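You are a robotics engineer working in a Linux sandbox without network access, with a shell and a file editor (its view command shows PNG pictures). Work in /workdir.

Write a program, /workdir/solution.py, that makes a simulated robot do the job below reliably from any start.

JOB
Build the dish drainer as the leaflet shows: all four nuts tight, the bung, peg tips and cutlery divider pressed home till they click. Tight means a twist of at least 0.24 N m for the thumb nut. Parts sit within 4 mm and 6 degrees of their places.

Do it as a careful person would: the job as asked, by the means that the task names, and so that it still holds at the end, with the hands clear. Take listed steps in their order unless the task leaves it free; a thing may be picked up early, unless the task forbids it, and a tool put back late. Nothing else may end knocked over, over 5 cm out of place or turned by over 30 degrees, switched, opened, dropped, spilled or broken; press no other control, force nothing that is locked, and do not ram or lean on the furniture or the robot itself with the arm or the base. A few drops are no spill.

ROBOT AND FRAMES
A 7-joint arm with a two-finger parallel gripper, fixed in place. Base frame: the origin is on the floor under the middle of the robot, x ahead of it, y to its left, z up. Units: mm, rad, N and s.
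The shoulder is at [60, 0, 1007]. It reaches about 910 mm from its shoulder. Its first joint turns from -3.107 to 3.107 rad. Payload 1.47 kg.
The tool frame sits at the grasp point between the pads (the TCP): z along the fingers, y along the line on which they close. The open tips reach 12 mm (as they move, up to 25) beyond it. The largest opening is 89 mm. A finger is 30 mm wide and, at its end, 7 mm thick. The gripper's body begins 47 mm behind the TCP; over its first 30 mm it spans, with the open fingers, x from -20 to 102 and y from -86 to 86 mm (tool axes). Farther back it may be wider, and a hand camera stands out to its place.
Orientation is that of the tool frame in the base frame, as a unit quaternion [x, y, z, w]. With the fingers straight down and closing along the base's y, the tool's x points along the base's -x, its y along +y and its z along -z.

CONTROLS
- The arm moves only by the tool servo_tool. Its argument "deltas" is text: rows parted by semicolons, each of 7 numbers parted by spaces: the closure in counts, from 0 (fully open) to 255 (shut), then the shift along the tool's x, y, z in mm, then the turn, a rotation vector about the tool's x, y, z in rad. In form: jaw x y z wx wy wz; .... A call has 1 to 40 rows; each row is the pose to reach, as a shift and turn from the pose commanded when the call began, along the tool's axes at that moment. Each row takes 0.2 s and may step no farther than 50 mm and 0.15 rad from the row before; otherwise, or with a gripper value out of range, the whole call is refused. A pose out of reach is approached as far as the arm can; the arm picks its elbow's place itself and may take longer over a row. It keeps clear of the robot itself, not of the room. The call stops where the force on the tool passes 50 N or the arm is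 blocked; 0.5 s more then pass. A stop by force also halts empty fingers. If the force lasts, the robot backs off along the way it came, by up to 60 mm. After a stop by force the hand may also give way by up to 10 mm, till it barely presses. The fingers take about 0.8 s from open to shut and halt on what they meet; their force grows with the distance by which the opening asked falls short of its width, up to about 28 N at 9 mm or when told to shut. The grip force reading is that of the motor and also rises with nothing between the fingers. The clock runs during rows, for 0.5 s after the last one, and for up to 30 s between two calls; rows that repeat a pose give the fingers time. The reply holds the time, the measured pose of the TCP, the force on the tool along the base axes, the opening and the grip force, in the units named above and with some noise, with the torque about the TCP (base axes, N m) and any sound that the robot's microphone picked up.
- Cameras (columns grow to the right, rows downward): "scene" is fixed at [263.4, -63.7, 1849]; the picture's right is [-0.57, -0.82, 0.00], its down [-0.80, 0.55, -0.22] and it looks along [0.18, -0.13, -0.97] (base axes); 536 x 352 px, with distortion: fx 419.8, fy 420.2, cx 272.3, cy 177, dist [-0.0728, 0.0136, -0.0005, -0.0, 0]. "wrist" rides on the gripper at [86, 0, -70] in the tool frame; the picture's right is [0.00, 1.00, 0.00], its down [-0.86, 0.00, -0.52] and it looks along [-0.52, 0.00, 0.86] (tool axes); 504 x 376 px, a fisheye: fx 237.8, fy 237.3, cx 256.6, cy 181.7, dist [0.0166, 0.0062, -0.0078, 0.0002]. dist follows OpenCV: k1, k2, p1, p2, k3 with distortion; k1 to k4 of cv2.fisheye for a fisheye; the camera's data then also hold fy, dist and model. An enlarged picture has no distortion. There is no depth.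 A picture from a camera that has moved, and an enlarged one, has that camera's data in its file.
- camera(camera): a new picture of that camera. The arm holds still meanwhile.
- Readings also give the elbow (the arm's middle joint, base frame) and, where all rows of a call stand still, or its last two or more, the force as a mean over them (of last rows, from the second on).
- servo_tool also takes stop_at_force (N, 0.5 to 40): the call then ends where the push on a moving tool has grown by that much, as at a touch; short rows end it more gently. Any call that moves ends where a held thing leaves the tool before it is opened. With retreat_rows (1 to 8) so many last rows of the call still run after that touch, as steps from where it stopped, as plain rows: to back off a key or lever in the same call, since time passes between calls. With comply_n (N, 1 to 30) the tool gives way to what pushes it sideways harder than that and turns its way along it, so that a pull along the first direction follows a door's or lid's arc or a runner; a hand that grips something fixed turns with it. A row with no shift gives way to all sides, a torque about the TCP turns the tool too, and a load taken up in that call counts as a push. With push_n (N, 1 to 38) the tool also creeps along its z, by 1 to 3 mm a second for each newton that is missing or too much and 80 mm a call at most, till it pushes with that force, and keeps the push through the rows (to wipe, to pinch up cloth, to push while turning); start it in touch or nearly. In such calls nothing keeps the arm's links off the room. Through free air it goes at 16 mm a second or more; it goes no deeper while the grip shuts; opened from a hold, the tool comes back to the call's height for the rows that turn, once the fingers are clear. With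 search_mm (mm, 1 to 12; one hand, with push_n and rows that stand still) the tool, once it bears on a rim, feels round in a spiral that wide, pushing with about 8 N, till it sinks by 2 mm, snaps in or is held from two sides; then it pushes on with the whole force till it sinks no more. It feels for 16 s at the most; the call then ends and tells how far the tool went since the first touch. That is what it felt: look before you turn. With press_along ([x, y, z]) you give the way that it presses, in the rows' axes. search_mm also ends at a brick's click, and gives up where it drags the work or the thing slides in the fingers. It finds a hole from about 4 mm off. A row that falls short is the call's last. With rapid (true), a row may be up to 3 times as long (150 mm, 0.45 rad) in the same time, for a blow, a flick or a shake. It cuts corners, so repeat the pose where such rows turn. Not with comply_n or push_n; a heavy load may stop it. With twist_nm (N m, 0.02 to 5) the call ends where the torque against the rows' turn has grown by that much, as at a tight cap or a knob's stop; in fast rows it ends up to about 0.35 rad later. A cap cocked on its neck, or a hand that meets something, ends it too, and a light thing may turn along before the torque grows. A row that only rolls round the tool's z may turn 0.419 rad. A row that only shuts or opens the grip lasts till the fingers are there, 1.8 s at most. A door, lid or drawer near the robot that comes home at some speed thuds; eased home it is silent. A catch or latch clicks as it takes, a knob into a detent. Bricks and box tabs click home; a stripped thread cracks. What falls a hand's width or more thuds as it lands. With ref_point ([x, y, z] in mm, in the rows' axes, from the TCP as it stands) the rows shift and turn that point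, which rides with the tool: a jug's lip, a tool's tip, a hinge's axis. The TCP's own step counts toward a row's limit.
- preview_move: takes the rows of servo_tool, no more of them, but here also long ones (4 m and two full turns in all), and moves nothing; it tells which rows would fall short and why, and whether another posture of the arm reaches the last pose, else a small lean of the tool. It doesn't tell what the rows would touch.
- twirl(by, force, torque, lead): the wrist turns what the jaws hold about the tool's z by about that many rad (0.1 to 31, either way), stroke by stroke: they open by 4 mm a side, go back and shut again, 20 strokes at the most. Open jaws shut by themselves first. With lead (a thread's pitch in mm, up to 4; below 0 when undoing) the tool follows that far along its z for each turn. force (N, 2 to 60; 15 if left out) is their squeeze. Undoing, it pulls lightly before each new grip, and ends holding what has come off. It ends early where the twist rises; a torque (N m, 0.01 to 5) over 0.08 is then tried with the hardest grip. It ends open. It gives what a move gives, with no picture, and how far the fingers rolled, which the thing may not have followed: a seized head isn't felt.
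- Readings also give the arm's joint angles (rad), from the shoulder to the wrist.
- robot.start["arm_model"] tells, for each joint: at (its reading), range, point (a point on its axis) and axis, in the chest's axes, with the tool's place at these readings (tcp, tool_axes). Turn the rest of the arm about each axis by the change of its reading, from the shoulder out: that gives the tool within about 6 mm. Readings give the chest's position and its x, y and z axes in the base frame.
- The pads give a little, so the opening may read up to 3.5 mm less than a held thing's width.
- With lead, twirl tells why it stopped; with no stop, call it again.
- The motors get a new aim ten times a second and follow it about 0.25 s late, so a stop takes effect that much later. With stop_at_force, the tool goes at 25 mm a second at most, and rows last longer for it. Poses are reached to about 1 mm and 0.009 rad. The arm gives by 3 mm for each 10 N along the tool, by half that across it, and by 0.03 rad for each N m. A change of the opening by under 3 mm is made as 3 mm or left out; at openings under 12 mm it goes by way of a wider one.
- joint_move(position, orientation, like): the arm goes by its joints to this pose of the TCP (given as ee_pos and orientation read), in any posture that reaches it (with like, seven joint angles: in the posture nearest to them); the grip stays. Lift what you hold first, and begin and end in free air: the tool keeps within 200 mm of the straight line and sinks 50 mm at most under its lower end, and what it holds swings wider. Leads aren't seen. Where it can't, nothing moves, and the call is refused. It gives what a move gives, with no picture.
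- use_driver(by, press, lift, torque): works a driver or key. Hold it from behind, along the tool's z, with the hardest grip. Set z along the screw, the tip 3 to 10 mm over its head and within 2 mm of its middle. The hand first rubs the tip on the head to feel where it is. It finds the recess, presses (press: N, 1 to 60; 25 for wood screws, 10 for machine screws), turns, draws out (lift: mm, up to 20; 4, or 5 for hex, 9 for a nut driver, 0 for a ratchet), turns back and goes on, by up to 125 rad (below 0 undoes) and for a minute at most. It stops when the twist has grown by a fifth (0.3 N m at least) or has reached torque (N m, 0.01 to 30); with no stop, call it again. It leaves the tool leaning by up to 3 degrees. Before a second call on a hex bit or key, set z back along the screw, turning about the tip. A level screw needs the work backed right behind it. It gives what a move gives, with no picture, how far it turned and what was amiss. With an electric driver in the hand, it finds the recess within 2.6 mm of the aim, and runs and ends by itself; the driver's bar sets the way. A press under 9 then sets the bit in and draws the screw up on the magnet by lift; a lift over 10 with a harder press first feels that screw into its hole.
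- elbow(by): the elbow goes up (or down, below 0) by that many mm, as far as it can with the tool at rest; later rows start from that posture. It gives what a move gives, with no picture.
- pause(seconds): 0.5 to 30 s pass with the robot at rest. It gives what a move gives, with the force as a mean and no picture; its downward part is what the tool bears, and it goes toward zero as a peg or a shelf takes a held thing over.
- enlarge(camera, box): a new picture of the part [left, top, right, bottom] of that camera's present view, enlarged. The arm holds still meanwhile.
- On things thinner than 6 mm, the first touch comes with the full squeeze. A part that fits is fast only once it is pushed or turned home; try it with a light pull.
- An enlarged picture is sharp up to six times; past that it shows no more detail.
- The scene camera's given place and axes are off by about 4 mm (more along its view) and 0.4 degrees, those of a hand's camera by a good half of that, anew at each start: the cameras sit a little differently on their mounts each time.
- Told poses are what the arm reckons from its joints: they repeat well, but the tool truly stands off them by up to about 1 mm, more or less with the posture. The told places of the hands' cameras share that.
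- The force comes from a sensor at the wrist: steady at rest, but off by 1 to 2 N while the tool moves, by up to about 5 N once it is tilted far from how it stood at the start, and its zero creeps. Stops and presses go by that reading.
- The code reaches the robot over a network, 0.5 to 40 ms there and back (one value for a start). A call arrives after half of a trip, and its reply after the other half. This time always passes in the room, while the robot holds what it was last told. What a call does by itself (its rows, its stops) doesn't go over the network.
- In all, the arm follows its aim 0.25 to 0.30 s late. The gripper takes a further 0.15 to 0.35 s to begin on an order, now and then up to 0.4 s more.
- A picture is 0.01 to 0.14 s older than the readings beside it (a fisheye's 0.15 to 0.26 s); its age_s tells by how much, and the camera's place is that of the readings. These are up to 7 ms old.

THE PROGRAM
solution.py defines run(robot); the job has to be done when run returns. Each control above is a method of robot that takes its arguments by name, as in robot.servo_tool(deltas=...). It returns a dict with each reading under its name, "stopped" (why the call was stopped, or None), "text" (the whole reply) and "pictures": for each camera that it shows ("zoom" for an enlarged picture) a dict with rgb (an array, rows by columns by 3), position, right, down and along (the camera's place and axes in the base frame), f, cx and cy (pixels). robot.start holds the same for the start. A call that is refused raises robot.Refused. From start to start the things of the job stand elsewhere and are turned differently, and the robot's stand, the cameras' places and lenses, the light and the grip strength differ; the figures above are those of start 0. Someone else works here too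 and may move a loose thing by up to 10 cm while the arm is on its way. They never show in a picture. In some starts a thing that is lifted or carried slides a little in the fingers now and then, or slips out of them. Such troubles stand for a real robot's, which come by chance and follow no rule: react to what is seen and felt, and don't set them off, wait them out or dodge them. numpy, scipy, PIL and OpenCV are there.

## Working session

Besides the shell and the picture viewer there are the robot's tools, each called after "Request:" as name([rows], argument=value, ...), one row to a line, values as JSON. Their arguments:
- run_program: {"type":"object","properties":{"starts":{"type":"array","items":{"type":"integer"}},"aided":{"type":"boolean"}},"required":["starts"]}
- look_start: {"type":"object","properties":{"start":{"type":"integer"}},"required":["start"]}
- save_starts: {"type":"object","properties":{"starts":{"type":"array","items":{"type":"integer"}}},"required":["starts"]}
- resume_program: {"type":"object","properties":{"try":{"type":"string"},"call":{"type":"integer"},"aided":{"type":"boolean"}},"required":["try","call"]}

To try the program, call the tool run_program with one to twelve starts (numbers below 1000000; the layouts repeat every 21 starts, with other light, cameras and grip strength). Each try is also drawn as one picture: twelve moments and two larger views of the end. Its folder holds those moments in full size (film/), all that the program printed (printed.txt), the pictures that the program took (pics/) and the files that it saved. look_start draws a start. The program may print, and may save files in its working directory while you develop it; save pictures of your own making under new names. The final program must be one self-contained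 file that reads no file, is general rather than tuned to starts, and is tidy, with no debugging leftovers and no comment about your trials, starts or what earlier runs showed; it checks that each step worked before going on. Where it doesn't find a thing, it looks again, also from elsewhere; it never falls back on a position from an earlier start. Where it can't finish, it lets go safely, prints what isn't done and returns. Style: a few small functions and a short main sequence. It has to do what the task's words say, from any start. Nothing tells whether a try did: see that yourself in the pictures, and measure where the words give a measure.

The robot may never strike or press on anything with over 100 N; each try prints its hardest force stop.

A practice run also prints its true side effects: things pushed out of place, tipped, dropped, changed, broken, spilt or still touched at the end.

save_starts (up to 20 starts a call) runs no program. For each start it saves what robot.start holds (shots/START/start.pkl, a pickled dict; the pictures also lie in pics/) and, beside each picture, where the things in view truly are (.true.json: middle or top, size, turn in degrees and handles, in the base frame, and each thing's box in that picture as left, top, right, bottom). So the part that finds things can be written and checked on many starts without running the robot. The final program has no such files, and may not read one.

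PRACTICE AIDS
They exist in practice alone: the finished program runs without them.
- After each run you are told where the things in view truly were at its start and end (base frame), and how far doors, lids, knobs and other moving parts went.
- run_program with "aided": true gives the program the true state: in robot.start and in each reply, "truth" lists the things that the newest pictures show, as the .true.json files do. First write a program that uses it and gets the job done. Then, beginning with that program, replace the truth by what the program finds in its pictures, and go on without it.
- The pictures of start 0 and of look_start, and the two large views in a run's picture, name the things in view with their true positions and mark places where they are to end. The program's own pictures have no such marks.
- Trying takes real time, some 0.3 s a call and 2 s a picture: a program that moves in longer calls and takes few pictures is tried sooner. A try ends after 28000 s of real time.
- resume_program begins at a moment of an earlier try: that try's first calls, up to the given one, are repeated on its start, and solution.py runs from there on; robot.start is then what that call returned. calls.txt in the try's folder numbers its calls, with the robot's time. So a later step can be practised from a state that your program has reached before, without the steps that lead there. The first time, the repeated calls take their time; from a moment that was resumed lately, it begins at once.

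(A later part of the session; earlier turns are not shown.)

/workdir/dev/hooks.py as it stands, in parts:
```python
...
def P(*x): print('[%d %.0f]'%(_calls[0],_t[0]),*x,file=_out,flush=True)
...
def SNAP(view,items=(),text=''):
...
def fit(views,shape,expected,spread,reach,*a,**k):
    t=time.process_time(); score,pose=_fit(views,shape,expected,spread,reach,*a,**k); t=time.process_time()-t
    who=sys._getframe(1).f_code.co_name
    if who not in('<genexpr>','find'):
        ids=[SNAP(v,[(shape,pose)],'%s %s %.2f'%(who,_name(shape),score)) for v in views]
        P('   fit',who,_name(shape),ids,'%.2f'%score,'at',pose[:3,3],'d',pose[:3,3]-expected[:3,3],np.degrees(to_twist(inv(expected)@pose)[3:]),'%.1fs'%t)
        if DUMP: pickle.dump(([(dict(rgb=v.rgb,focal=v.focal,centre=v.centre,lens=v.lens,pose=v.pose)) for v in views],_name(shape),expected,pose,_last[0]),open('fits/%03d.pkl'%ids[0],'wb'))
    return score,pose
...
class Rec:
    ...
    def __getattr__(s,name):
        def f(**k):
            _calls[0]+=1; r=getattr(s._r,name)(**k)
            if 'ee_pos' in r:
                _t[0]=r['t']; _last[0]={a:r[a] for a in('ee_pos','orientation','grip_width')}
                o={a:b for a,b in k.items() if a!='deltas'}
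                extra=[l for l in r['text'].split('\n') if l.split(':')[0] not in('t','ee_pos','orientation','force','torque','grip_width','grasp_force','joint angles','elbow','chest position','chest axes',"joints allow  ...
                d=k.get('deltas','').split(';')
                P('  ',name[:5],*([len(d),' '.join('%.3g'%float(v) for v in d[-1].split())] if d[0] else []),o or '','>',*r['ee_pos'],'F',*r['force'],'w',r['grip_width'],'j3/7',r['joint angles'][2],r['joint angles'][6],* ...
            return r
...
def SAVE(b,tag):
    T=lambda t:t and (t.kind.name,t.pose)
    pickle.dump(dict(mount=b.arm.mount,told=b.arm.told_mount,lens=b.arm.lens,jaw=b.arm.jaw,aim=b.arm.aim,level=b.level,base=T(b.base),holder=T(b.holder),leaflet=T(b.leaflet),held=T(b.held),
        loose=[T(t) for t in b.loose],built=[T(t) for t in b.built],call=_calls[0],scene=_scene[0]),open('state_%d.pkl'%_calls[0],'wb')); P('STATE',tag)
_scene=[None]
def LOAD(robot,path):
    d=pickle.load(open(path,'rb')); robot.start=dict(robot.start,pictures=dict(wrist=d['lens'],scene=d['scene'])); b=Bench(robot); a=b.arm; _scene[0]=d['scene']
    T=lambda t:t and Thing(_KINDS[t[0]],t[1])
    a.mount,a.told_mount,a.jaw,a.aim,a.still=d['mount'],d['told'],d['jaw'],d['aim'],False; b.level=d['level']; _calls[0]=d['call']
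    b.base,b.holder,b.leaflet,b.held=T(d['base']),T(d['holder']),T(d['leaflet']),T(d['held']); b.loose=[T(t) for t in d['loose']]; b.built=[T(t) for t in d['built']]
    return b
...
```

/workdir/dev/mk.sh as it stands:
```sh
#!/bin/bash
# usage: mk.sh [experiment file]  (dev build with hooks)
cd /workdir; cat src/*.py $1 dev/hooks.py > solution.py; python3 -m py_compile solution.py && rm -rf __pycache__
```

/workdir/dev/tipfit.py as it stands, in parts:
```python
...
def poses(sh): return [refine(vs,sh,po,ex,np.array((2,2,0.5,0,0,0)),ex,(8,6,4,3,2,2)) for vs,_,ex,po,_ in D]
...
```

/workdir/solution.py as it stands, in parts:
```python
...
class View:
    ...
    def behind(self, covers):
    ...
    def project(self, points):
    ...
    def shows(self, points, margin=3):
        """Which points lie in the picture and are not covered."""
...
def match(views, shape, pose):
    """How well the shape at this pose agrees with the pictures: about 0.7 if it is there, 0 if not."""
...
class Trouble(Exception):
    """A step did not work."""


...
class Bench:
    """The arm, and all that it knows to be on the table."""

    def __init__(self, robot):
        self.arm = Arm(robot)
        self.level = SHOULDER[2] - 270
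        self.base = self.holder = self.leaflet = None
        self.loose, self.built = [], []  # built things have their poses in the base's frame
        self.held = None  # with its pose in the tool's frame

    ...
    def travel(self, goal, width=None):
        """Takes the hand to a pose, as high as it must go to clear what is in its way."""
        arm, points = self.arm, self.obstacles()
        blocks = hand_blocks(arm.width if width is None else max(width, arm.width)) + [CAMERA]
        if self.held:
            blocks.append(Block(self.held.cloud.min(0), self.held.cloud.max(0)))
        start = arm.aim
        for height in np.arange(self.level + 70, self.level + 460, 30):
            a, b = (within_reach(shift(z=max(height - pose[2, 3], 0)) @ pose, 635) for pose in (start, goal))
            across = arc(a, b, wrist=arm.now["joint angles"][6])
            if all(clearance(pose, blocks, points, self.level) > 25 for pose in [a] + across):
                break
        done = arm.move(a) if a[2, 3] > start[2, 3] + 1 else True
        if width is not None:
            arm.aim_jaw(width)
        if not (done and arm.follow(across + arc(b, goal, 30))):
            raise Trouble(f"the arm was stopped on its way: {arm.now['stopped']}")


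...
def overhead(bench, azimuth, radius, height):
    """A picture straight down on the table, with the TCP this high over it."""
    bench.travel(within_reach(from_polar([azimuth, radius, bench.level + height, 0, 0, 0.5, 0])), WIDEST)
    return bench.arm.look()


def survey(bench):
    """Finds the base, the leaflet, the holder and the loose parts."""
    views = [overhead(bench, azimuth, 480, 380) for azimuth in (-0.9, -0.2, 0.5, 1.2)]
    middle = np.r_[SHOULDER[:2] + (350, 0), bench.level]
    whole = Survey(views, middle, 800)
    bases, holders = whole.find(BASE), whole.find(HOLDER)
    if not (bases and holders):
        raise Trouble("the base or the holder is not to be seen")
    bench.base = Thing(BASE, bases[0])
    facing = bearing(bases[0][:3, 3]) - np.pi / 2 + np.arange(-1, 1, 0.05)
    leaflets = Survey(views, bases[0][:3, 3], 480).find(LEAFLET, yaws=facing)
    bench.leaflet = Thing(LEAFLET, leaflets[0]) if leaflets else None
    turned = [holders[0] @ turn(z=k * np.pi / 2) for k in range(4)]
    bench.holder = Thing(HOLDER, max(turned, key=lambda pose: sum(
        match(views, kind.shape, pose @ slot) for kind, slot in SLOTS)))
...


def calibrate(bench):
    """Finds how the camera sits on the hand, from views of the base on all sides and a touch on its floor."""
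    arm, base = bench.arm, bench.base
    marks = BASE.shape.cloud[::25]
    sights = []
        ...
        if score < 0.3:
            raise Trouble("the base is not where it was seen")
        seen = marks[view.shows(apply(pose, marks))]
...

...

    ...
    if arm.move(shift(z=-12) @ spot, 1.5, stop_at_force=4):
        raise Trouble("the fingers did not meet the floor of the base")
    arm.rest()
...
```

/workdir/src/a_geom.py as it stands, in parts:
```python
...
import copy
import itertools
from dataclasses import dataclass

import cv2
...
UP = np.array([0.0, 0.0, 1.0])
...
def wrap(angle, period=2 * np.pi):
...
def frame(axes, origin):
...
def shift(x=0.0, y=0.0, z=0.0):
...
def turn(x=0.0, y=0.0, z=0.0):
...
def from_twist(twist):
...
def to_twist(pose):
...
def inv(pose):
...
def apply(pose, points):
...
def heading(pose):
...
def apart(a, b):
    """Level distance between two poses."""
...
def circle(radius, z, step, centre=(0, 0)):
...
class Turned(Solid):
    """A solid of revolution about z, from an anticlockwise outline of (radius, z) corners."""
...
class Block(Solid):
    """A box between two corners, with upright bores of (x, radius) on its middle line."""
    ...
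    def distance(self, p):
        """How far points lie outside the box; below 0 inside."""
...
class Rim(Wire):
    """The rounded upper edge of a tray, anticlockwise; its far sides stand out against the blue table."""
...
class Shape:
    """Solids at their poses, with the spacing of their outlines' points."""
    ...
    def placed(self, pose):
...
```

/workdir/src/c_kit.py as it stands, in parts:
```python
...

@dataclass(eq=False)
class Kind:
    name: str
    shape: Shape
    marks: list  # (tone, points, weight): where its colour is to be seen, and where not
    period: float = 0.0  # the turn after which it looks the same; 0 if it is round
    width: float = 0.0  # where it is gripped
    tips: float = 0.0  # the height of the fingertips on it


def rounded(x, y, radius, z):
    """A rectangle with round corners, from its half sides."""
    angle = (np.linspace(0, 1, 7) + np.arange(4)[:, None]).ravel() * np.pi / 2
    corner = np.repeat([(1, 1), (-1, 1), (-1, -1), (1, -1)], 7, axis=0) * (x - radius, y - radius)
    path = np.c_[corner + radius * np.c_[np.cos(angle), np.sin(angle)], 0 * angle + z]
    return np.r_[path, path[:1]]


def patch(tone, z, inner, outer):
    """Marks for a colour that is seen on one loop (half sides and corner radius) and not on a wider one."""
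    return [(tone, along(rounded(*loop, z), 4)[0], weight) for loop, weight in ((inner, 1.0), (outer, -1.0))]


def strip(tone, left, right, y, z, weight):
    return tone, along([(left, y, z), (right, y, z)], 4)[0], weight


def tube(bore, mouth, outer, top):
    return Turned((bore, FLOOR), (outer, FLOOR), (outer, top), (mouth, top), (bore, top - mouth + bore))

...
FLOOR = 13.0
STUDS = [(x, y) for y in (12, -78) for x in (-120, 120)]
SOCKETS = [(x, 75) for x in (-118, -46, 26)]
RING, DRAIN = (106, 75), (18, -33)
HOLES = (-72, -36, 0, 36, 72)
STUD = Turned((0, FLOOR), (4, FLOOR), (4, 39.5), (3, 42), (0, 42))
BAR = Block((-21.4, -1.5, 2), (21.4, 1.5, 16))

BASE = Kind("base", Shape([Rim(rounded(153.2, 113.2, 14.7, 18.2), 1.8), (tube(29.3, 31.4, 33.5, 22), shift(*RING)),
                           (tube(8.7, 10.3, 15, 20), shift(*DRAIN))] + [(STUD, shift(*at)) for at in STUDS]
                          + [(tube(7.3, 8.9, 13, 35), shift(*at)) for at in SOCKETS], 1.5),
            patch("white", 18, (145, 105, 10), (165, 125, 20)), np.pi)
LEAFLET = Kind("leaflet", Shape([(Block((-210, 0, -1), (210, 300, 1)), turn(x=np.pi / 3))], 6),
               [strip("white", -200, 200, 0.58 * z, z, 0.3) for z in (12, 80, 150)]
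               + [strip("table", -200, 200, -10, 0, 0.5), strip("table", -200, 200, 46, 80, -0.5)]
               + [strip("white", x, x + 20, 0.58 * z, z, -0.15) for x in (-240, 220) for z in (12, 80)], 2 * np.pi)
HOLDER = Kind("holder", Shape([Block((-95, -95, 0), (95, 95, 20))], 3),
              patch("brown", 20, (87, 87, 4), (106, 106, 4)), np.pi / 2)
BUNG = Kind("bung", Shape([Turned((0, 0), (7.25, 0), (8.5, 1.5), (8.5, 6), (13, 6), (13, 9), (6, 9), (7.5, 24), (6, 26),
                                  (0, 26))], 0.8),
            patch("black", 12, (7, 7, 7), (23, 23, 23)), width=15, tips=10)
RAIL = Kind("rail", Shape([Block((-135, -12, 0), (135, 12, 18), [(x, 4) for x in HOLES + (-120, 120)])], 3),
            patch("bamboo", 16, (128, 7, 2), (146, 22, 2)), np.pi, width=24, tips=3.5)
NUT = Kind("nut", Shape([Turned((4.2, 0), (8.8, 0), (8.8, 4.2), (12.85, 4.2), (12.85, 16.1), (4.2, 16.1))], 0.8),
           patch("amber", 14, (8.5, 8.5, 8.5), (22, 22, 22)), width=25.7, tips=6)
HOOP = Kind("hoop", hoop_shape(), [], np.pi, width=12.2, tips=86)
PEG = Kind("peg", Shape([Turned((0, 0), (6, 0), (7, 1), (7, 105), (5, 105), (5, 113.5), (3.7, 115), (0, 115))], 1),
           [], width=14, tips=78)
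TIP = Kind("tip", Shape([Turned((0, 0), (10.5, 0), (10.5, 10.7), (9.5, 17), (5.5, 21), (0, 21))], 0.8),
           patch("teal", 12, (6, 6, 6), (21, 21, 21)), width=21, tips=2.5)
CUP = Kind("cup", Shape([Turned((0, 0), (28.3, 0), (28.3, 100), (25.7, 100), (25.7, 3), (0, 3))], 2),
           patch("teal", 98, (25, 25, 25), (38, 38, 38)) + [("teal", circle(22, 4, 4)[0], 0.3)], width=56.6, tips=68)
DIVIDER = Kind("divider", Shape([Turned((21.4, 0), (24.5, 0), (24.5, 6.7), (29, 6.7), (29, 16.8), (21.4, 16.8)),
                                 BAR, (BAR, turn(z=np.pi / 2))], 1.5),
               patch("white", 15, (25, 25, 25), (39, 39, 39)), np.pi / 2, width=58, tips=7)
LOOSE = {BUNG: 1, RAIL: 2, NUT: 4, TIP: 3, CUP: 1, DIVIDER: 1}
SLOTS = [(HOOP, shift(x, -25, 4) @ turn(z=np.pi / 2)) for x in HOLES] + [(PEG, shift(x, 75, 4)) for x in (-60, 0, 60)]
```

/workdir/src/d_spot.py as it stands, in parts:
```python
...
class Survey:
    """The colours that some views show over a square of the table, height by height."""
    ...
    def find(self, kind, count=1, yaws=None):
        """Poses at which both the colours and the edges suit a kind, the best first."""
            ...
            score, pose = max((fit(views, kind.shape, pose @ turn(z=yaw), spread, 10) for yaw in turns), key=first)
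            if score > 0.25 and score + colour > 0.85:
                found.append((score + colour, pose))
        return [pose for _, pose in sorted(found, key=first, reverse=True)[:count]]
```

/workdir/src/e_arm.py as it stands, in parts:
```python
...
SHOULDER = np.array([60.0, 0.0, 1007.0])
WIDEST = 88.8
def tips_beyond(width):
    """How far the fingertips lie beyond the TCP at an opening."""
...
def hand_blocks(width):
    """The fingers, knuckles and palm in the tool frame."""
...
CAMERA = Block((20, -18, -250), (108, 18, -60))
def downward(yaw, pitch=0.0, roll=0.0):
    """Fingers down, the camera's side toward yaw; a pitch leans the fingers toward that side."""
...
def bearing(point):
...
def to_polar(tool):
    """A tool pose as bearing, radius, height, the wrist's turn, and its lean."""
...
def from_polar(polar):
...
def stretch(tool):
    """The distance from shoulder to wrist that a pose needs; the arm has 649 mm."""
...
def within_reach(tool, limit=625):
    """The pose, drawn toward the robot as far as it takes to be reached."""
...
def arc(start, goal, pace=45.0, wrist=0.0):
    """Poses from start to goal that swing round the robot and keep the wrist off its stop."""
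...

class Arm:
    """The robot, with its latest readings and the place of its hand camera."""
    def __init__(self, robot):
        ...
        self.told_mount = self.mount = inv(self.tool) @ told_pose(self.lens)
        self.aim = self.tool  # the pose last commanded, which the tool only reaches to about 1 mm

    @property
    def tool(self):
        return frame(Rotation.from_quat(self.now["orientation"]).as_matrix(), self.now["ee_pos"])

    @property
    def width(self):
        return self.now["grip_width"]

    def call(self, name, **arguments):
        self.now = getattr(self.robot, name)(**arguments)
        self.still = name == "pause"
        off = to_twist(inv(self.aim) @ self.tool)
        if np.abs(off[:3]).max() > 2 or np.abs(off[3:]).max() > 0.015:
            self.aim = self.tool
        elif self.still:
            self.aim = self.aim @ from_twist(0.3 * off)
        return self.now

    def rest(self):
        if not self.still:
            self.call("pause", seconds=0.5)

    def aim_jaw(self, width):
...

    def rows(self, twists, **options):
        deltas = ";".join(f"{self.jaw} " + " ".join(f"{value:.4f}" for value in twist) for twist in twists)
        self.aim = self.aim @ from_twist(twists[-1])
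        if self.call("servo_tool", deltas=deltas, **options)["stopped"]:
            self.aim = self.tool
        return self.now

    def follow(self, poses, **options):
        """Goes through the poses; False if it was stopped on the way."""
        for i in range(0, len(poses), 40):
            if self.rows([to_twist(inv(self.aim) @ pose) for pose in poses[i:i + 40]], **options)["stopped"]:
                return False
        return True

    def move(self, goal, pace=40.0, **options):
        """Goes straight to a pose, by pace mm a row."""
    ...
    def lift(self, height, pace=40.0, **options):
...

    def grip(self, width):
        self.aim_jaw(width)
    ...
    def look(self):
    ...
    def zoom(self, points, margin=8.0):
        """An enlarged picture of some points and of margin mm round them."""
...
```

```bash
cd /workdir && python3 - <<'E'
s=open('src/c_kit.py').read()
s=s.replace("width=25.7, tips=6)","width=25.7, tips=3.5)")
s=s.replace("(10.5, 0), (10.5, 10.7), (9.5, 17), (5.5, 21), (0, 21)","(10.4, 0), (10.4, 10.5), (9.4, 16.8), (5.5, 20.9), (0, 20.9)")
s=s.rstrip('\n')+'''


@dataclass(eq=False)
class Step:
    kind: Kind
    seat: np.ndarray  # in the base's frame
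    host: Shape  # what the part goes onto, in the seat's frame
    entry: float  # the height over the seat at which it can first meet its host
    entered: float  # below this height it has found its way in


def host(solids, z, step=0.8):
    return Shape([(solid, shift(z=z) @ at) for solid, at in Shape(solids, step).solids], step)


RAIL_PAIR = [(Block((-135, -12, 0), (135, 12, 18), [(0, 4)]), shift(x) @ turn(z=np.pi / 2)) for x in (-45, 45)]
PLAN = ([Step(BUNG, shift(*DRAIN, 14), host([DRAIN_TUBE], -14), 6, 4.5)]
        + [Step(RAIL, shift(0, y, FLOOR), None, 29, 4) for y in (12, -78)]
        + [Step(NUT, shift(*at, 31), host([STUD_END], 0), 11, 7) for at in STUDS]
        + [Step(HOOP, shift(x, -33, FLOOR) @ turn(z=np.pi / 2), host(RAIL_PAIR, 0, 2), 18, 4) for x in HOLES]
        + [Step(PEG, shift(*at, FLOOR), host([SOCKET_TUBE], -FLOOR), 22, 4) for at in SOCKETS]
        + [Step(TIP, shift(*at, 118), host(PEG.shape.solids, -105), 10, 8.5) for at in SOCKETS]
        + [Step(CUP, shift(*RING, FLOOR), host([RING_TUBE], -FLOOR, 1.5), 9, 3.5),
           Step(DIVIDER, shift(*RING, 106.3), host(CUP.shape.solids, -93.3, 1.5), 6.7, 4)])
CLICKING = (BUNG, TIP, DIVIDER)


'''
s=s.replace('''BAR = Block''','''STUD_END = Turned((0, 0), (4, 0), (4, 8.5), (3, 11), (0, 11))
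RING_TUBE, DRAIN_TUBE, SOCKET_TUBE = tube(29.3, 31.4, 33.5, 22), tube(8.7, 10.3, 15, 20), tube(7.3, 8.9, 13, 35)
BAR = Block''')
s=s.replace('''BASE = Kind("base", Shape([Rim(rounded(153.2, 113.2, 14.7, 18.2), 1.8), (tube(29.3, 31.4, 33.5, 22), shift(*RING)),
                           (tube(8.7, 10.3, 15, 20), shift(*DRAIN))] + [(STUD, shift(*at)) for at in STUDS]
                          + [(tube(7.3, 8.9, 13, 35), shift(*at)) for at in SOCKETS], 1.5),''','''BASE = Kind("base", Shape([Rim(rounded(153.2, 113.2, 14.7, 18.2), 1.8), (RING_TUBE, shift(*RING)),
                           (DRAIN_TUBE, shift(*DRAIN))] + [(STUD, shift(*at)) for at in STUDS]
                          + [(SOCKET_TUBE, shift(*at)) for at in SOCKETS], 1.5),''')
open('src/c_kit.py','w').write(s)

s=open('src/d_spot.py').read()
s=s.replace('''            if score > 0.25 and score + colour > 0.85:
''','''            if score > 0.25 and score + colour > 0.85 and all(apart(pose, other) > 10 for _, other in found):
''')
open('src/d_spot.py','w').write(s)

s=open('src/e_arm.py').read()
a=s.index('    def call(self'); b=s.index('    def rest(self')
s=s[:a]+'''    @property
    def wrist(self):
        return self.now["joint angles"][6]

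    def call(self, name, **arguments):
        self.now = getattr(self.robot, name)(**arguments)
        self.still = name == "pause"
        self.sounds += re.findall(r"heard: (\\w+)", self.now["text"])
        off = to_twist(inv(self.aim) @ self.tool)
        astray = np.abs(off[:3]).max() > 2 or np.abs(off[3:]).max() > 0.015
        if self.halted or "push_n" in arguments or (astray and name != "servo_tool"):
            self.aim = self.tool
        elif self.still:
            self.aim = self.aim @ from_twist(0.3 * off)
        return self.now

    @property
    def halted(self):
        return bool(self.now["stopped"]) or "out of reach" in self.now["text"]

'''+s[b:]
a=s.index('    def rows(self'); b=s.index('    def move(self')
s=s[:a]+'''    def rows(self, twists, **options):
        """Runs rows from the pose last commanded; False if the arm stopped or fell short."""
        deltas = ";".join(f"{self.jaw} " + " ".join(f"{value:.4f}" for value in twist) for twist in twists)
        self.aim = self.aim @ from_twist(twists[-1])
        self.call("servo_tool", deltas=deltas, **options)
        return not self.halted

    def follow(self, poses, **options):
        return all(self.rows([to_twist(inv(self.aim) @ pose) for pose in poses[i:i + 40]], **options)
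                   for i in range(0, len(poses), 40))

'''+s[b:]
s=s.replace('''    def grip(self, width):''','''    def roll(self, angle, pace=0.41, lead=0.0, **options):
        """Turns the hand about its own axis, following a thread of this lead."""
        count = max(1, int(np.ceil(abs(angle) / pace)))
        twist = np.array([0, 0, lead * angle / (2 * np.pi), 0, 0, angle])
        return self.rows([twist * (i + 1) / count for i in range(count)], **options)

    def grip(self, width):''')
s=s.replace("        self.aim = self.tool  # the pose","        self.sounds = []\n        self.aim = self.tool  # the pose")
open('src/e_arm.py','w').write(s)
s=open('src/a_geom.py').read()
s=s.replace("import itertools\n","import itertools\nimport re\n")
open('src/a_geom.py','w').write(s)
E
cat > src/f_bench.py <<'E'
# ---------------------------------------------------------------- what stands on the table

SAFE = 125.0  # over this height nothing stands but the leaflet and the built pegs
COLUMN = np.vstack([circle(100, SHOULDER[2] + z, 15, SHOULDER[:2])[0] for z in range(-260, 100, 20)])


class Trouble(Exception):
    """A step did not work."""


@dataclass(eq=False)
class Thing:
    kind: Kind
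    pose: np.ndarray

    @property
    def cloud(self):
        return apply(self.pose, self.kind.shape.cloud)

    @property
    def solids(self):
        return self.kind.shape.placed(self.pose)


def clearance(tool, blocks, points, level=-np.inf):
    """The least distance (up to 40 mm) from blocks in the tool's frame to some points and to a level."""
    near = apply(inv(tool), points[np.linalg.norm(points[:, :2] - tool[:2, 3], axis=1) < 230])
    lowest = min(tool[2, 3] + np.minimum(block.low * tool[2, :3], block.high * tool[2, :3]).sum() for block in blocks)
    return min([lowest - level] + [block.distance(near).min(initial=40) for block in blocks])


class Bench:
    """The arm, and all that it knows to be on the table."""

    def __init__(self, robot):
        self.arm = Arm(robot)
        self.level = SHOULDER[2] - 270
        self.base = self.holder = self.leaflet = None
        self.loose, self.built = [], []  # built things have their poses in the base's frame
        self.held = None  # with its pose in the tool's frame
        self.origin = None  # where the held thing was taken from

    def things(self, *but):
        fitted = [Thing(part.kind, self.base.pose @ part.pose) for part in self.built if part not in but]
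        return [thing for thing in [self.base, self.holder, self.leaflet] + self.loose + fitted
                if thing and thing not in but]

    def obstacles(self, *but):
        return np.vstack([thing.cloud for thing in self.things(*but)] + [COLUMN])

    def carried(self):
        return [Thing(self.held.kind, self.arm.tool @ self.held.pose)] if self.held else []

    def covers(self, *but):
        """The solids that can stand between the camera and some things."""
        return [solid for thing in self.things(*but) + self.carried() for solid in thing.solids]

    def lacking(self, kind):
        """How many parts of a kind are not accounted for."""
        known = sum(thing.kind is kind for thing in self.things() + self.carried())
        return sum(step.kind is kind for step in PLAN) - known

    def check_hold(self):
        if self.held and self.arm.width < self.held.kind.width - 6:
            name, self.held = self.held.kind.name, None
            raise Trouble(f"the {name} slipped out of the fingers")

    def travel(self, goal, width=None):
        """Takes the hand to a pose, as high as it must go to clear what is in its way."""
        arm, points = self.arm, self.obstacles()
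        blocks = hand_blocks(arm.width if width is None else max(width, arm.width)) + [CAMERA]
        if self.held:
            blocks.append(Block(self.held.cloud.min(0), self.held.cloud.max(0)))
        start = arm.aim
        for height in np.arange(self.level + SAFE + 25, self.level + 460, 20):
            a, b = (within_reach(shift(z=max(height - pose[2, 3], 0)) @ pose, 635) for pose in (start, goal))
            across = arc(a, b, wrist=arm.wrist)
            if all(clearance(pose, blocks, points, self.level + SAFE - 25) > 24 for pose in [a] + across):
                break
        done = arm.move(a) if a[2, 3] > start[2, 3] + 1 else True
        if done:
            if width is not None:
                arm.aim_jaw(width)
            done = arm.follow(across + (arc(b, goal, 30) if b[2, 3] > goal[2, 3] + 0.1 else []))
        if not done:
            arm.rest()
        self.check_hold()
        if not done and np.abs(to_twist(inv(goal) @ arm.tool) / (4, 4, 4, 0.03, 0.03, 0.03)).max() > 1:
            raise Trouble("the arm did not get to its goal")


# ---------------------------------------------------------------- finding things

def overhead(bench, azimuth, radius, height):
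    """A picture straight down on the table, with the TCP this high over it."""
    pose = from_polar([azimuth, max(radius, 300), bench.level + height, 0, 0, 0.5, 0])
    bench.travel(within_reach(pose), None if bench.held else WIDEST)
    return bench.arm.look()


def around(bench, pose):
    """Two pictures of a place, from either side of it."""
    azimuth, radius = to_polar(pose)[:2]
    return [overhead(bench, azimuth + side / radius, radius - 110, 300) for side in (-70, 70)]


def sweep(bench, attempt):
    """Pictures of the whole table, from other places at each attempt."""
    radius, height = ((480, 380), (330, 300), (590, 300))[attempt % 3]
    azimuths = np.linspace(-0.9, 1.2, 4) if attempt == 0 else np.linspace(-1.25, 1.55, 6)
    order = 1 if bearing(bench.arm.tool[:3, 3]) < 0.15 else -1
    return [overhead(bench, azimuth, radius, height) for azimuth in azimuths[::order]]


def table_middle(bench):
    return np.r_[SHOULDER[:2] + (350, 0), bench.level]


def take_stock(bench, views, middle, radius):
    """Brings the parts on the table up to date with some views; gives those that were not in their places."""
    lying = [part for part in bench.loose if part.kind in LOOSE]
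    views = [view.behind(bench.covers(*lying)) for view in views]
    field, gone = Survey(views, np.r_[middle[:2], bench.level], radius), []
    for kind in LOOSE:
        known = [part for part in lying if part.kind is kind]
        shown = [part for part in known if np.abs(part.cloud - middle)[:, :2].max() < radius - 30
                 and any(view.behind(bench.covers(part)).shows(part.cloud, 15).mean() > 0.85 for view in views)]
        found = field.find(kind, len(known) + bench.lacking(kind)) if shown or bench.lacking(kind) else []
        for part in known:
            same = [i for i, pose in enumerate(found) if apart(pose, part.pose) < 16]
            if same:
                part.pose = found.pop(same[0])
            elif part in shown:
                bench.loose.remove(part)
                gone.append(part)
        bench.loose += [Thing(kind, pose) for pose in found[:bench.lacking(kind)]]
    return gone


def survey(bench):
    """Finds the base, the leaflet, the holder and the loose parts."""
    views = []
    for attempt in range(3):
        views += sweep(bench, attempt)
        whole = Survey(views, table_middle(bench), 800)
        bases, holders = whole.find(BASE), whole.find(HOLDER)
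        if bases and holders:
            break
    else:
        raise Trouble("the base or the holder is not to be seen")
    bench.base = Thing(BASE, bases[0])
    facing = bearing(bases[0][:3, 3]) - np.pi / 2 + np.arange(-1, 1, 0.05)
    leaflets = Survey(views, bases[0][:3, 3], 480).find(LEAFLET, yaws=facing)
    bench.leaflet = Thing(LEAFLET, leaflets[0]) if leaflets else None
    turned = [holders[0] @ turn(z=k * np.pi / 2) for k in range(4)]
    bench.holder = Thing(HOLDER, max(turned, key=lambda pose: sum(
        match(views, kind.shape, pose @ slot) for kind, slot in SLOTS)))
    bench.loose = [Thing(kind, bench.holder.pose @ slot) for kind, slot in SLOTS]
    take_stock(bench, views, table_middle(bench), 800)


def relocate(bench, fixture, pose):
    """Sets the base or the holder at a pose, level on the table, with what stands in it."""
    pose = shift(*pose[:2, 3], bench.level) @ turn(z=heading(pose))
    for part in bench.loose:
        if fixture is bench.holder and part.kind not in LOOSE:
            part.pose = pose @ inv(fixture.pose) @ part.pose
    fixture.pose = pose


def sight_fixture(bench, fixture, view):
    """Corrects the pose of the base or the holder from a view; False if it is not there."""
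    score, pose = fit([view.behind(bench.covers(fixture))], fixture.kind.shape, fixture.pose,
                      (8, 8, 2, 0.004, 0.004, 0.03), 10)
    if score > 0.45:
        relocate(bench, fixture, pose)
    return score > 0.45


def refind(bench, fixture):
    """Finds the base or the holder after it has been moved."""
    views = [view.behind(solid for thing in bench.carried() for solid in thing.solids)
             for view in around(bench, fixture.pose)]
    for pose in Survey(views, fixture.pose[:3, 3], 320).find(fixture.kind):
        spin = wrap(heading(pose) - heading(fixture.pose), fixture.kind.period)
        relocate(bench, fixture, shift(*pose[:3, 3]) @ turn(z=heading(fixture.pose) + spin))
        return
    raise Trouble(f"the {fixture.kind.name} is not to be seen")


def calibrate(bench):
    """Finds how the camera sits on the hand, from views of the base on all sides and a touch on its floor."""
    arm, base = bench.arm, bench.base
    marks = BASE.shape.cloud[::25]
    sights = []
    for wrist in (2.4, 0.8, -0.8, -2.4):
        polar = to_polar(base.pose @ shift(z=SAFE + 25) @ downward(0))
        bench.travel(from_polar(np.r_[polar[:3], wrist, 0, 0, 0]) @ shift(-35), 0)
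        view = arm.look()
        score, pose = fit([view], BASE.shape, base.pose, (20, 20, 10, 0.02, 0.02, 0.1), 14)
        if score < 0.45:
            raise Trouble("the base is not where it was seen")
        seen = marks[view.shows(apply(pose, marks))]
        sights.append((view, seen, view.project(apply(pose, seen))))

    def misfit(x):
        pose = shift(*x[:3]) @ base.pose @ turn(z=x[3])
        gaps = [view.project(apply(view.pose @ inv(from_twist(x[4:])) @ inv(view.pose) @ pose, seen)) - pixels
                for view, seen, pixels in sights]
        return np.r_[np.concatenate(gaps).ravel(), x[4:] / (3, 3, 3, 0.005, 0.005, 0.005)]

    x = least_squares(misfit, np.zeros(10)).x
    if np.std(misfit(x)) > 1:
        raise Trouble("the views of the base do not agree")
    base.pose = shift(*x[:3]) @ base.pose @ turn(z=x[3])
    spot = frame(arm.tool[:3, :3], apply(base.pose, (-50, -10, FLOOR + tips_beyond(0))))
    arm.move(shift(z=14) @ spot)
    if arm.move(shift(z=-14) @ spot, 1.5, stop_at_force=4):
        raise Trouble("the fingers did not meet the floor of the base")
    arm.rest()
    error = arm.tool[2, 3] - spot[2, 3]
    if abs(error) > 7:
        raise Trouble("the floor of the base is not where it was seen")
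    arm.mount = shift(z=-error) @ arm.mount @ from_twist(x[4:])
    bench.level = base.pose[2, 3] + error
    rise = shift(z=bench.level - bench.holder.pose[2, 3])
    for thing in bench.things(base):
        thing.pose = rise @ thing.pose
    base.pose[2, 3] = bench.level


E
cat > src/g_pick.py <<'E'
# ---------------------------------------------------------------- picking

def opening(kind):
    return min(kind.width + {HOOP: 7, RAIL: 14}.get(kind, 16), WIDEST)


def top(kind):
    return kind.shape.cloud[:, 2].max()


def grasps(kind):
    """The tool poses, in a part's frame, at which it can be gripped."""
    long = kind.period == np.pi
    yaws = (0, np.pi) if long else np.arange(24) * np.pi / 12
    rolls = (0, -0.12, 0.12, -0.24, 0.24) if kind is HOOP else (0,)
    for yaw, pitch, roll in itertools.product(yaws, (0, 0.15, 0.3, 0.45, 0.6, -0.15, -0.3, -0.45), rolls):
        aside = 0 if long else np.clip(25 * pitch, -8, 8)
        height = kind.tips + (15 - abs(aside)) * abs(np.sin(pitch)) + kind.width / 2 * abs(roll)
        yield shift(z=height) @ downward(yaw, pitch, roll) @ shift(aside, 0, -tips_beyond(kind.width))


def turns(kind):
    """The turns about its upright that leave a part as it was."""
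    return [turn(z=angle) for angle in np.arange(0, 2 * np.pi - 0.01, kind.period or np.pi / 12)]


def effort(tool, width, points):
    """How awkward a pose of the hand is; infinite if it cannot be taken."""
    polar = to_polar(tool)
    if stretch(tool) > 635 or abs(polar[3]) > 2.6:
        return np.inf
    near = apply(inv(tool), points[np.linalg.norm(points[:, :2] - tool[:2, 3], axis=1) < 180])
    room = np.array([block.distance(near).min(initial=30) for block in hand_blocks(width) + [CAMERA]])
    if room.min() < 0.5:
        return np.inf
    crowding = (np.r_[1, 2, 6, 1, 2, 6, 10, 10] / (room + 1)).sum()
    return crowding + 4 * np.linalg.norm(polar[4:]) + 0.15 * abs(polar[3]) + max(stretch(tool) - 605, 0) / 20


def best_seat(kind, seat, grasp, points):
    """The least effort with which a part can be set in a seat, and the seat turned to suit."""
    return min(((effort(seat @ spin @ grasp, kind.width + 7, points), seat @ spin) for spin in turns(kind)), key=first)


def best_grasp(bench, part, seat):
    """The effort and the grasp that suit both a part's place and its seat."""
    points = bench.obstacles(part)
    options = sorted(((effort(part.pose @ grasp, opening(part.kind), points), grasp)
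                      for grasp in grasps(part.kind)), key=first)
    best, at_seat = (np.inf, None), {}
    for cost, grasp in options:
        if cost < best[0]:
            key = tuple(grasp[2].round(3)) if not part.kind.period else grasp.tobytes()
            if key not in at_seat:
                at_seat[key] = best_seat(part.kind, seat, grasp, points)[0]
            best = min(best, (cost + at_seat[key], grasp), key=first)
    return best


def choose(bench, step):
    """The part that is easiest to take for a step, and its grasp; the table is searched if none is known."""
    for attempt in range(4):
        parts = [part for part in bench.loose if part.kind is step.kind]
        if parts:
            break
        if attempt == 3:
            raise Trouble(f"no {step.kind.name} is to be seen")
        take_stock(bench, sweep(bench, attempt), table_middle(bench), 800)
    cost, grasp, part = min((best_grasp(bench, part, bench.base.pose @ step.seat) + (part,) for part in parts), key=first)
    if cost == np.inf:
        raise Trouble(f"the {step.kind.name} is out of reach or hemmed in")
    return part, grasp


def review(bench, part):
    """Looks down on a part and its surroundings, and finds again what has been moved."""
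    view = bench.arm.look()
    if part.kind not in LOOSE and not sight_fixture(bench, bench.holder, view):
        refind(bench, bench.holder)
    for gone in take_stock(bench, [view], part.pose[:3, 3], 240):
        if bench.lacking(gone.kind):
            take_stock(bench, around(bench, gone.pose), gone.pose[:3, 3], 300)


def sight(bench, part):
    """Looks closely at a loose part and corrects its pose; False if it is not there."""
    kind, arm = part.kind, bench.arm
    view = arm.look() if kind is RAIL else arm.zoom(part.cloud[part.cloud[:, 2] > part.cloud[:, 2].max() - 45], 16)
    spread = {HOOP: (1.5, 1.5, 0, 0.1, 0.005, 0.02), PEG: (1.5, 1.5, 0, 0.02, 0.02, 0)}.get(
        kind, (10, 10, 0, 0, 0, 0.05 * bool(kind.period)))
    guesses = [part.pose @ turn(x=angle) for angle in ((-0.1, -0.05, 0, 0.05, 0.1) if kind is HOOP else (0,))]
    score, pose = fit([view.behind(bench.covers(part))], kind.shape, part.pose, spread, 8, guesses=guesses)
    if score > 0.55:
        part.pose = pose
    return score > 0.55


def upright(pose, height):
    """The pose stood up straight about its point at this height."""
    return shift(*apply(pose, (0, 0, height))) @ turn(z=heading(pose)) @ shift(z=-height)


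def fetch(bench, step):
    """Takes a part for a step, in a grasp that also suits its seat."""
    kind, arm = step.kind, bench.arm
    part, grasp = choose(bench, step)
    over = shift(z=top(kind) - kind.tips + 10)
    bench.travel(within_reach(shift(z=max(SAFE - kind.tips, over[2, 3] + 25)) @ part.pose @ grasp, 635), opening(kind))
    review(bench, part)
    part, grasp = choose(bench, step)
    bench.travel(over @ upright(part.pose, kind.tips) @ grasp, opening(kind))
    if not sight(bench, part):
        raise Trouble(f"the {kind.name} is not where it was")
    goal = upright(part.pose, kind.tips) @ grasp
    if not (arm.move(shift(z=-5) @ over @ goal) and arm.move(goal, 5, stop_at_force=8)):
        raise Trouble(f"the fingers met something on their way to the {kind.name}")
    arm.grip(0)
    if not kind.width - 5 < arm.width < kind.width + 2:
        arm.grip(opening(kind))
        raise Trouble(f"the fingers missed the {kind.name}")
    bench.loose.remove(part)
    bench.origin, pose = part.pose, inv(arm.tool) @ part.pose
    bench.held = Thing(kind, shift(y=-apply(pose, (0, 0, kind.tips + 5))[1]) @ pose)
    arm.lift(24, 8)
    bench.check_hold()


def sight_held(bench):
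    """Looks at the part in the fingers and corrects its pose, also after it has slid or swung."""
    held, arm = bench.held, bench.arm
    arm.rest()
    bench.check_hold()
    kind, expected = held.kind, arm.tool @ held.pose
    views = [arm.look() if kind is RAIL else arm.zoom(apply(expected, kind.shape.cloud), 9)]
    about = arm.tool @ shift(z=tips_beyond(arm.width) - 8)
    plane, roll = about[:3, [0, 2]].T, 0.06 if kind is HOOP else 0.008
    score, pose = fit(views, kind.shape, expected, (0.7, 0.2, 0.3, roll, 0.015, 0.01), 1.5, about, plane=plane)
    guesses = [about @ turn(y=angle) @ inv(about) @ expected for angle in np.arange(-4, 5) * 0.06]
    slid = fit(views, kind.shape, expected, (1.5, 0.2, 6, roll, 0.15, 0.01), 12, about, guesses, plane)
    if slid[0] > score + 0.07:
        score, pose = slid
    if score > 0.3:
        held.pose = inv(arm.tool) @ pose


E
cat > src/h_place.py <<'E'
# ---------------------------------------------------------------- placing

LEAD, FREE_RUN = 1.25, 18.2  # the nuts' pitch (mm), and how far they spin before they near the rail (rad)
TIGHT, TIGHT_ENOUGH = 0.33, 0.28  # N m


def sight_seat(bench, step, seat):
    """The pose of a seat, from a close look at what the part goes onto."""
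    if step.host is None:
        return seat
    rim = step.host.cloud[step.host.cloud[:, 2] > step.entry - 6]
    view = bench.arm.zoom(apply(seat, rim[np.abs(rim[:, :2]).max(1) < 60]), 8).behind(bench.carried()[0].solids)
    sway = 0.02 * (step.kind is TIP)
    score, pose = fit([view], step.host, seat, (3, 3, 0, sway, sway, 0.01 * (step.kind is HOOP)), 5 if sway else 3)
    return upright(pose, step.entry) if score > 0.35 else seat


def bring(bench, step):
    """Carries the held part over its place on the base; gives its seat, turned to suit the hand."""
    held, base = bench.held, bench.base
    for _ in range(3):
        cost, seat = best_seat(step.kind, base.pose @ step.seat, inv(held.pose), bench.obstacles())
        if cost == np.inf:
            set_down(bench)
            raise Trouble(f"the {step.kind.name} does not go in as it is held")
        local = inv(base.pose) @ seat
        height = max([step.entry + 18] + [part.cloud[:, 2].max() - local[2, 3] + 20 for part in bench.built])
        bench.travel(within_reach(shift(z=height) @ seat @ inv(held.pose), 635))
        if sight_fixture(bench, base, bench.arm.look()):
            return base.pose @ local
        refind(bench, base)
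    raise Trouble("the base does not show clearly")


def insert(bench, step, seat, feel):
    """Lowers the held part into its host, feeling round for the way in if asked; gives the seat as seen."""
    held, arm = bench.held, bench.arm
    hover = shift(z=step.entry + 18) @ seat @ inv(held.pose)
    if np.linalg.norm(hover[:3, 3] - arm.aim[:3, 3]) > 3:
        arm.move(shift(z=arm.aim[2, 3] - hover[2, 3]) @ hover if apart(hover, arm.aim) > 5 else hover, 25)
        if abs(arm.aim[2, 3] - hover[2, 3]) > 3:
            arm.move(hover, 25)
    sight_held(bench)
    seat = sight_seat(bench, step, seat)
    goal = seat @ inv(held.pose)
    arm.move(shift(z=step.entry + 4) @ goal)
    arm.move(shift(z=-8) @ goal, 2, stop_at_force=6)
    if feel and arm.tool[2, 3] - goal[2, 3] > step.entered:
        arm.rows([np.zeros(6)] * 3, push_n=10, search_mm=4, press_along=list(-arm.tool[2, :3]))
    bench.check_hold()
    if arm.tool[2, 3] - goal[2, 3] > step.entered:
        arm.lift(step.entry + 10 - arm.tool[2, 3] + goal[2, 3], 10)
        raise Trouble(f"the {step.kind.name} did not go in")
    return seat


def press(arm, force, depth):
    """Pushes straight down until there is a click, the force is reached or the hand has sunk this deep."""
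    start, zero = arm.tool[:3, 3], np.array(arm.now["force"])
    heard, push = len(arm.sounds), np.zeros(3)
    while len(arm.sounds) == heard and push[2] < force and arm.tool[2, 3] > start[2] - depth:
        across = 0.7 * (start - arm.tool[:3, 3] + 0.25 * push)[:2]
        if not arm.move(shift(*across, -np.clip(0.5 * (force + 3 - push[2]), 2, 7)) @ arm.aim, 3):
            break
        push = arm.now["force"] - zero
    arm.move(frame(arm.aim[:3, :3], np.r_[start[:2], arm.tool[2, 3]]), 10)


def release(bench):
    kind, bench.held = bench.held.kind, None
    bench.arm.grip(kind.width + (7 if kind is HOOP else 11))


def press_from_above(bench, part, seat, force):
    """Presses a part that lies in its seat with the shut fingertips."""
    arm, points = bench.arm, bench.obstacles(part)
    head = seat @ shift(z=top(part.kind))
    tools = [head @ downward(yaw, pitch) @ shift(z=-tips_beyond(0))
             for yaw in np.arange(12) * np.pi / 6 for pitch in (0, 0.15, 0.3)]
    tool = min(tools, key=lambda pose: effort(pose, 0, points))
    bench.travel(shift(z=45) @ tool, 0)
    arm.move(shift(z=15) @ tool)
    arm.move(shift(z=-8) @ tool, 2, stop_at_force=4)
    press(arm, force, 8)
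    arm.lift(30, 15)


def free_sweep(bench, part, tool):
    """The range of the wrist's turn, about its present one, in which the hand clears everything."""
    polar, points = to_polar(tool), bench.obstacles(part)
    blocks = [block for block in hand_blocks(part.kind.width + 11) + [CAMERA] if block.high[2] < 0]
    ends = []
    for way in (-0.1, 0.1):
        end = polar[3]
        while abs(end + way) < 2.5 or way * end < 0:
            if clearance(from_polar(np.r_[polar[:3], end + way, 0, 0, 0]), blocks, points) < 6:
                break
            end += way
        ends.append(end)
    return ends


def final_twist(arm, zero):
    """Turns the gripped nut in small steps; gives the greatest twist that it took."""
    most = 0.0
    for k in range(24):
        arm.roll(0.036)
        most = max(most, arm.now["torque"][2] - zero)
        if most > TIGHT or (k > 7 and most < 0.1):
            break
    return most


def tighten(bench, part, seat):
    """Spins a nut down its stud, stroke by stroke, and turns it until the twist shows it tight."""
    arm, spun, snug = bench.arm, 0.0, False
    axis = shift(*seat[:3, 3]) @ shift(z=NUT.tips + tips_beyond(NUT.width))
    arm.move(axis @ shift(z=4) @ downward(heading(arm.aim)))
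    low, high = free_sweep(bench, part, arm.aim)
    for _ in range(30):
        arm.roll(low - to_polar(arm.aim)[3] if not snug else max(low - to_polar(arm.aim)[3], -1.0))
        arm.rest() if snug else None
        zero = arm.now["torque"][2]
        arm.grip(0)
        if arm.width < NUT.width - 5:
            raise Trouble("the nut is not on its stud")
        if snug:
            most = final_twist(arm, zero)
            snug = most > 0.1
        else:
            fast = spun < FREE_RUN - 0.05
            stroke, before = min(high - low, FREE_RUN - spun if fast else 2.0), to_polar(arm.aim)[3]
            most = 0
            snug = not arm.roll(stroke, 0.41 if fast else 0.05, LEAD * (spun < 22), twist_nm=0.2 if fast else 0.13)
            spun += to_polar(arm.tool)[3] - before
        arm.grip(NUT.width + 11)
        if most > TIGHT_ENOUGH:
            return
    raise Trouble("the nut does not come tight")


def inspect(bench, part, seat):
    """Looks at a part in its seat; gives how high it stands over it, or None if it is not there."""
    kind, arm = part.kind, bench.arm
    cloud = apply(seat, kind.shape.cloud)
    view = arm.look() if kind is RAIL else arm.zoom(cloud, 10)
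    sway = 0.04 if kind in (HOOP, PEG) else 0.015
    score, pose = fit([view.behind(bench.covers(part))], kind.shape, seat, (0.4, 0.4, 6, sway, sway, 0.02 * bool(kind.period)),
                      8, plane=np.array([UP, arm.tool[:3, 1]]))
    return pose[2, 3] - seat[2, 3] if score > 0.45 else None


def place(bench, step, feel):
    """Sets the held part in its seat, makes it fast and checks it."""
    kind, arm = step.kind, bench.arm
    seat = bring(bench, step)
    heard = len(arm.sounds)
    seat = insert(bench, step, seat, feel)
    if kind in CLICKING and "snap" not in arm.sounds[heard:]:
        press(arm, 40, step.entered + 3)
    release(bench)
    part = Thing(kind, inv(bench.base.pose) @ seat)
    bench.built.append(part)
    if kind is NUT:
        tighten(bench, part, seat)
    arm.lift(top(kind) - kind.tips + 18, 15)
    if kind in CLICKING and "snap" not in arm.sounds[heard:]:
        press_from_above(bench, part, seat, 44)
    height = inspect(bench, part, seat)
    if height is None or height > 3:
        bench.built.remove(part)
        raise Trouble(f"the {kind.name} does not sit in its place")
    if kind in CLICKING and "snap" not in arm.sounds[heard:]:
        raise Trouble(f"the {kind.name} did not click")


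def set_down(bench):
    """Puts the held part back where it came from."""
    kind, arm = bench.held.kind, bench.arm
    home = best_seat(kind, upright(bench.origin, 0), inv(bench.held.pose), bench.obstacles())[1]
    goal = home @ inv(bench.held.pose)
    bench.travel(shift(z=25) @ goal)
    arm.move(shift(z=-8) @ goal, 2, stop_at_force=5)
    release(bench)
    bench.loose.append(Thing(kind, home))
    arm.lift(top(kind) - kind.tips + 18, 15)


# ---------------------------------------------------------------- the job

def prepare(bench):
    for attempt in range(3):
        try:
            survey(bench)
            return calibrate(bench)
        except Trouble as trouble:
            print("looking again:", trouble)
    raise Trouble("the table could not be surveyed")


def build(bench, step):
    """Does one step of the leaflet, trying again after a mishap."""
    for attempt in range(6):
        try:
            if not bench.held:
                fetch(bench, step)
            return place(bench, step, feel=attempt > 0)
        except Trouble as trouble:
            print("trying again:", trouble)
    raise Trouble(f"the {step.kind.name} could not be fitted")


def withdraw(bench):
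    """Lets go of whatever is held and takes the hand clear."""
    if bench.held:
        set_down(bench)
    bench.travel(from_polar([bearing(bench.arm.aim[:3, 3]), 380, bench.level + 320, 0, 0, 0, 0]))


def run(robot):
    bench, done = Bench(robot), 0
    try:
        prepare(bench)
        for step in PLAN:
            build(bench, step)
            done += 1
    except (Trouble, robot.Refused) as trouble:
        print(f"stopped: {trouble}; not done:", ", ".join(step.kind.name for step in PLAN[done:]))
    withdraw(bench)
E
python3 - <<'E'
s=open('/workdir/dev/hooks.py').read()
s+='''
def print(*x,**k):
    if k: __builtins__['print'](*x,**k) if isinstance(__builtins__,dict) else __builtins__.print(*x,**k)
    else: P('PRINT',*x); sys.stdout.write(' '.join(map(str,x))+'\\n')
_B=[None]
def _wrap(name,after=None):
    f=globals()[name]
    def g(*a,**k):
        t=time.process_time()
        if name=='build': SAVE(a[0],'step %d %s'%(PLAN.index(a[1]),a[1].kind.name))
        r=f(*a,**k)
        if after: after(r,time.process_time()-t,*a)
        return r
    globals()[name]=g
def _stock(r,t,b,views,*a):
    P('   stock gone',[(g.kind.name,g.pose[:2,3].round().tolist()) for g in r],'lack',[k.name for k in LOOSE if b.lacking(k)],[SNAP(v,[(p.kind.shape,p.pose) for p in b.things() if p.kind in LOOSE or p.kind in(LEAFLET,HOLDER)],'stock') for v in views],'%.1fs'%t)
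def _insert(r,t,b,step,*a):
    e=to_twist(inv(r)@b.arm.tool@b.held.pose); P('   inserted',step.kind.name,e[:3],np.degrees(e[3:]))
_wrap('build'); _wrap('take_stock',_stock); _wrap('insert',_insert)
_wrap('choose',lambda r,t,*a:P('   chose',r[0].kind.name,r[0].pose[:3,3].round(),'polar',to_polar(r[0].pose@r[1])[[1,3,4,5]],'%.1fs'%t))
_wrap('final_twist',lambda r,t,*a:P('   TWIST %.2f'%r))
_wrap('calibrate',lambda r,t,b:P('   CAL level %.1f'%b.level,to_twist(inv(b.arm.told_mount)@b.arm.mount)*[1,1,1,57,57,57],'leaflet',b.leaflet and b.leaflet.pose[:2,3]))
'''
s=s.replace("'w',r['grip_width'],","'T',r['torque'][2],'w',r['grip_width'],")
s=s.replace("call=_calls[0],scene","origin=b.origin,call=_calls[0],scene").replace("b.level=d['level'];","b.level=d['level']; b.origin=d.get('origin');")
s=s.replace("if who not in('<genexpr>','find'):","if who not in('<genexpr>','find','<listcomp>'):")
open('/workdir/dev/hooks.py','w').write(s)
E
dev/mk.sh; wc -l solution.py; python3 -c "
exec(open('dev/base.py').read()); print(len(PLAN))"; python3 -m pyflakes solution.py 2>&1 | head
```

```text
1469 solution.py
20
python3.13: No module named pyflakes
```

```bash
cd /workdir && python3 - <<'E'
s=open('src/e_arm.py').read()
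s=s.replace('''class Arm:''','''def descent(height, goal):
    """Poses from a height straight down to a goal, as nearly over it as the arm reaches."""
    drop = height - goal[2, 3]
    return [within_reach(shift(z=z) @ goal, 640) for z in np.linspace(drop, 0, 2 + int(abs(drop) / 28))[1:-1]] + [goal]


class Arm:''')
open('src/e_arm.py','w').write(s)
s=open('src/f_bench.py').read()
s=s.replace("(arc(b, goal, 30) if b[2, 3] > goal[2, 3] + 0.1 else [])","descent(b[2, 3], goal)")
open('src/f_bench.py','w').write(s)
s=open('src/h_place.py').read()
a=s.index("    hover = shift(z=step.entry + 18)"); b=s.index("    sight_held(bench)\n    seat = sight_seat")
s=s[:a]+'''    hover = shift(z=step.entry + 18) @ seat @ inv(held.pose)
    if arm.aim[2, 3] > hover[2, 3] + 3:
        arm.follow(descent(arm.aim[2, 3], hover))
'''+s[b:]
open('src/h_place.py','w').write(s)
E
dev/mk.sh
```

```text
(no output)
```

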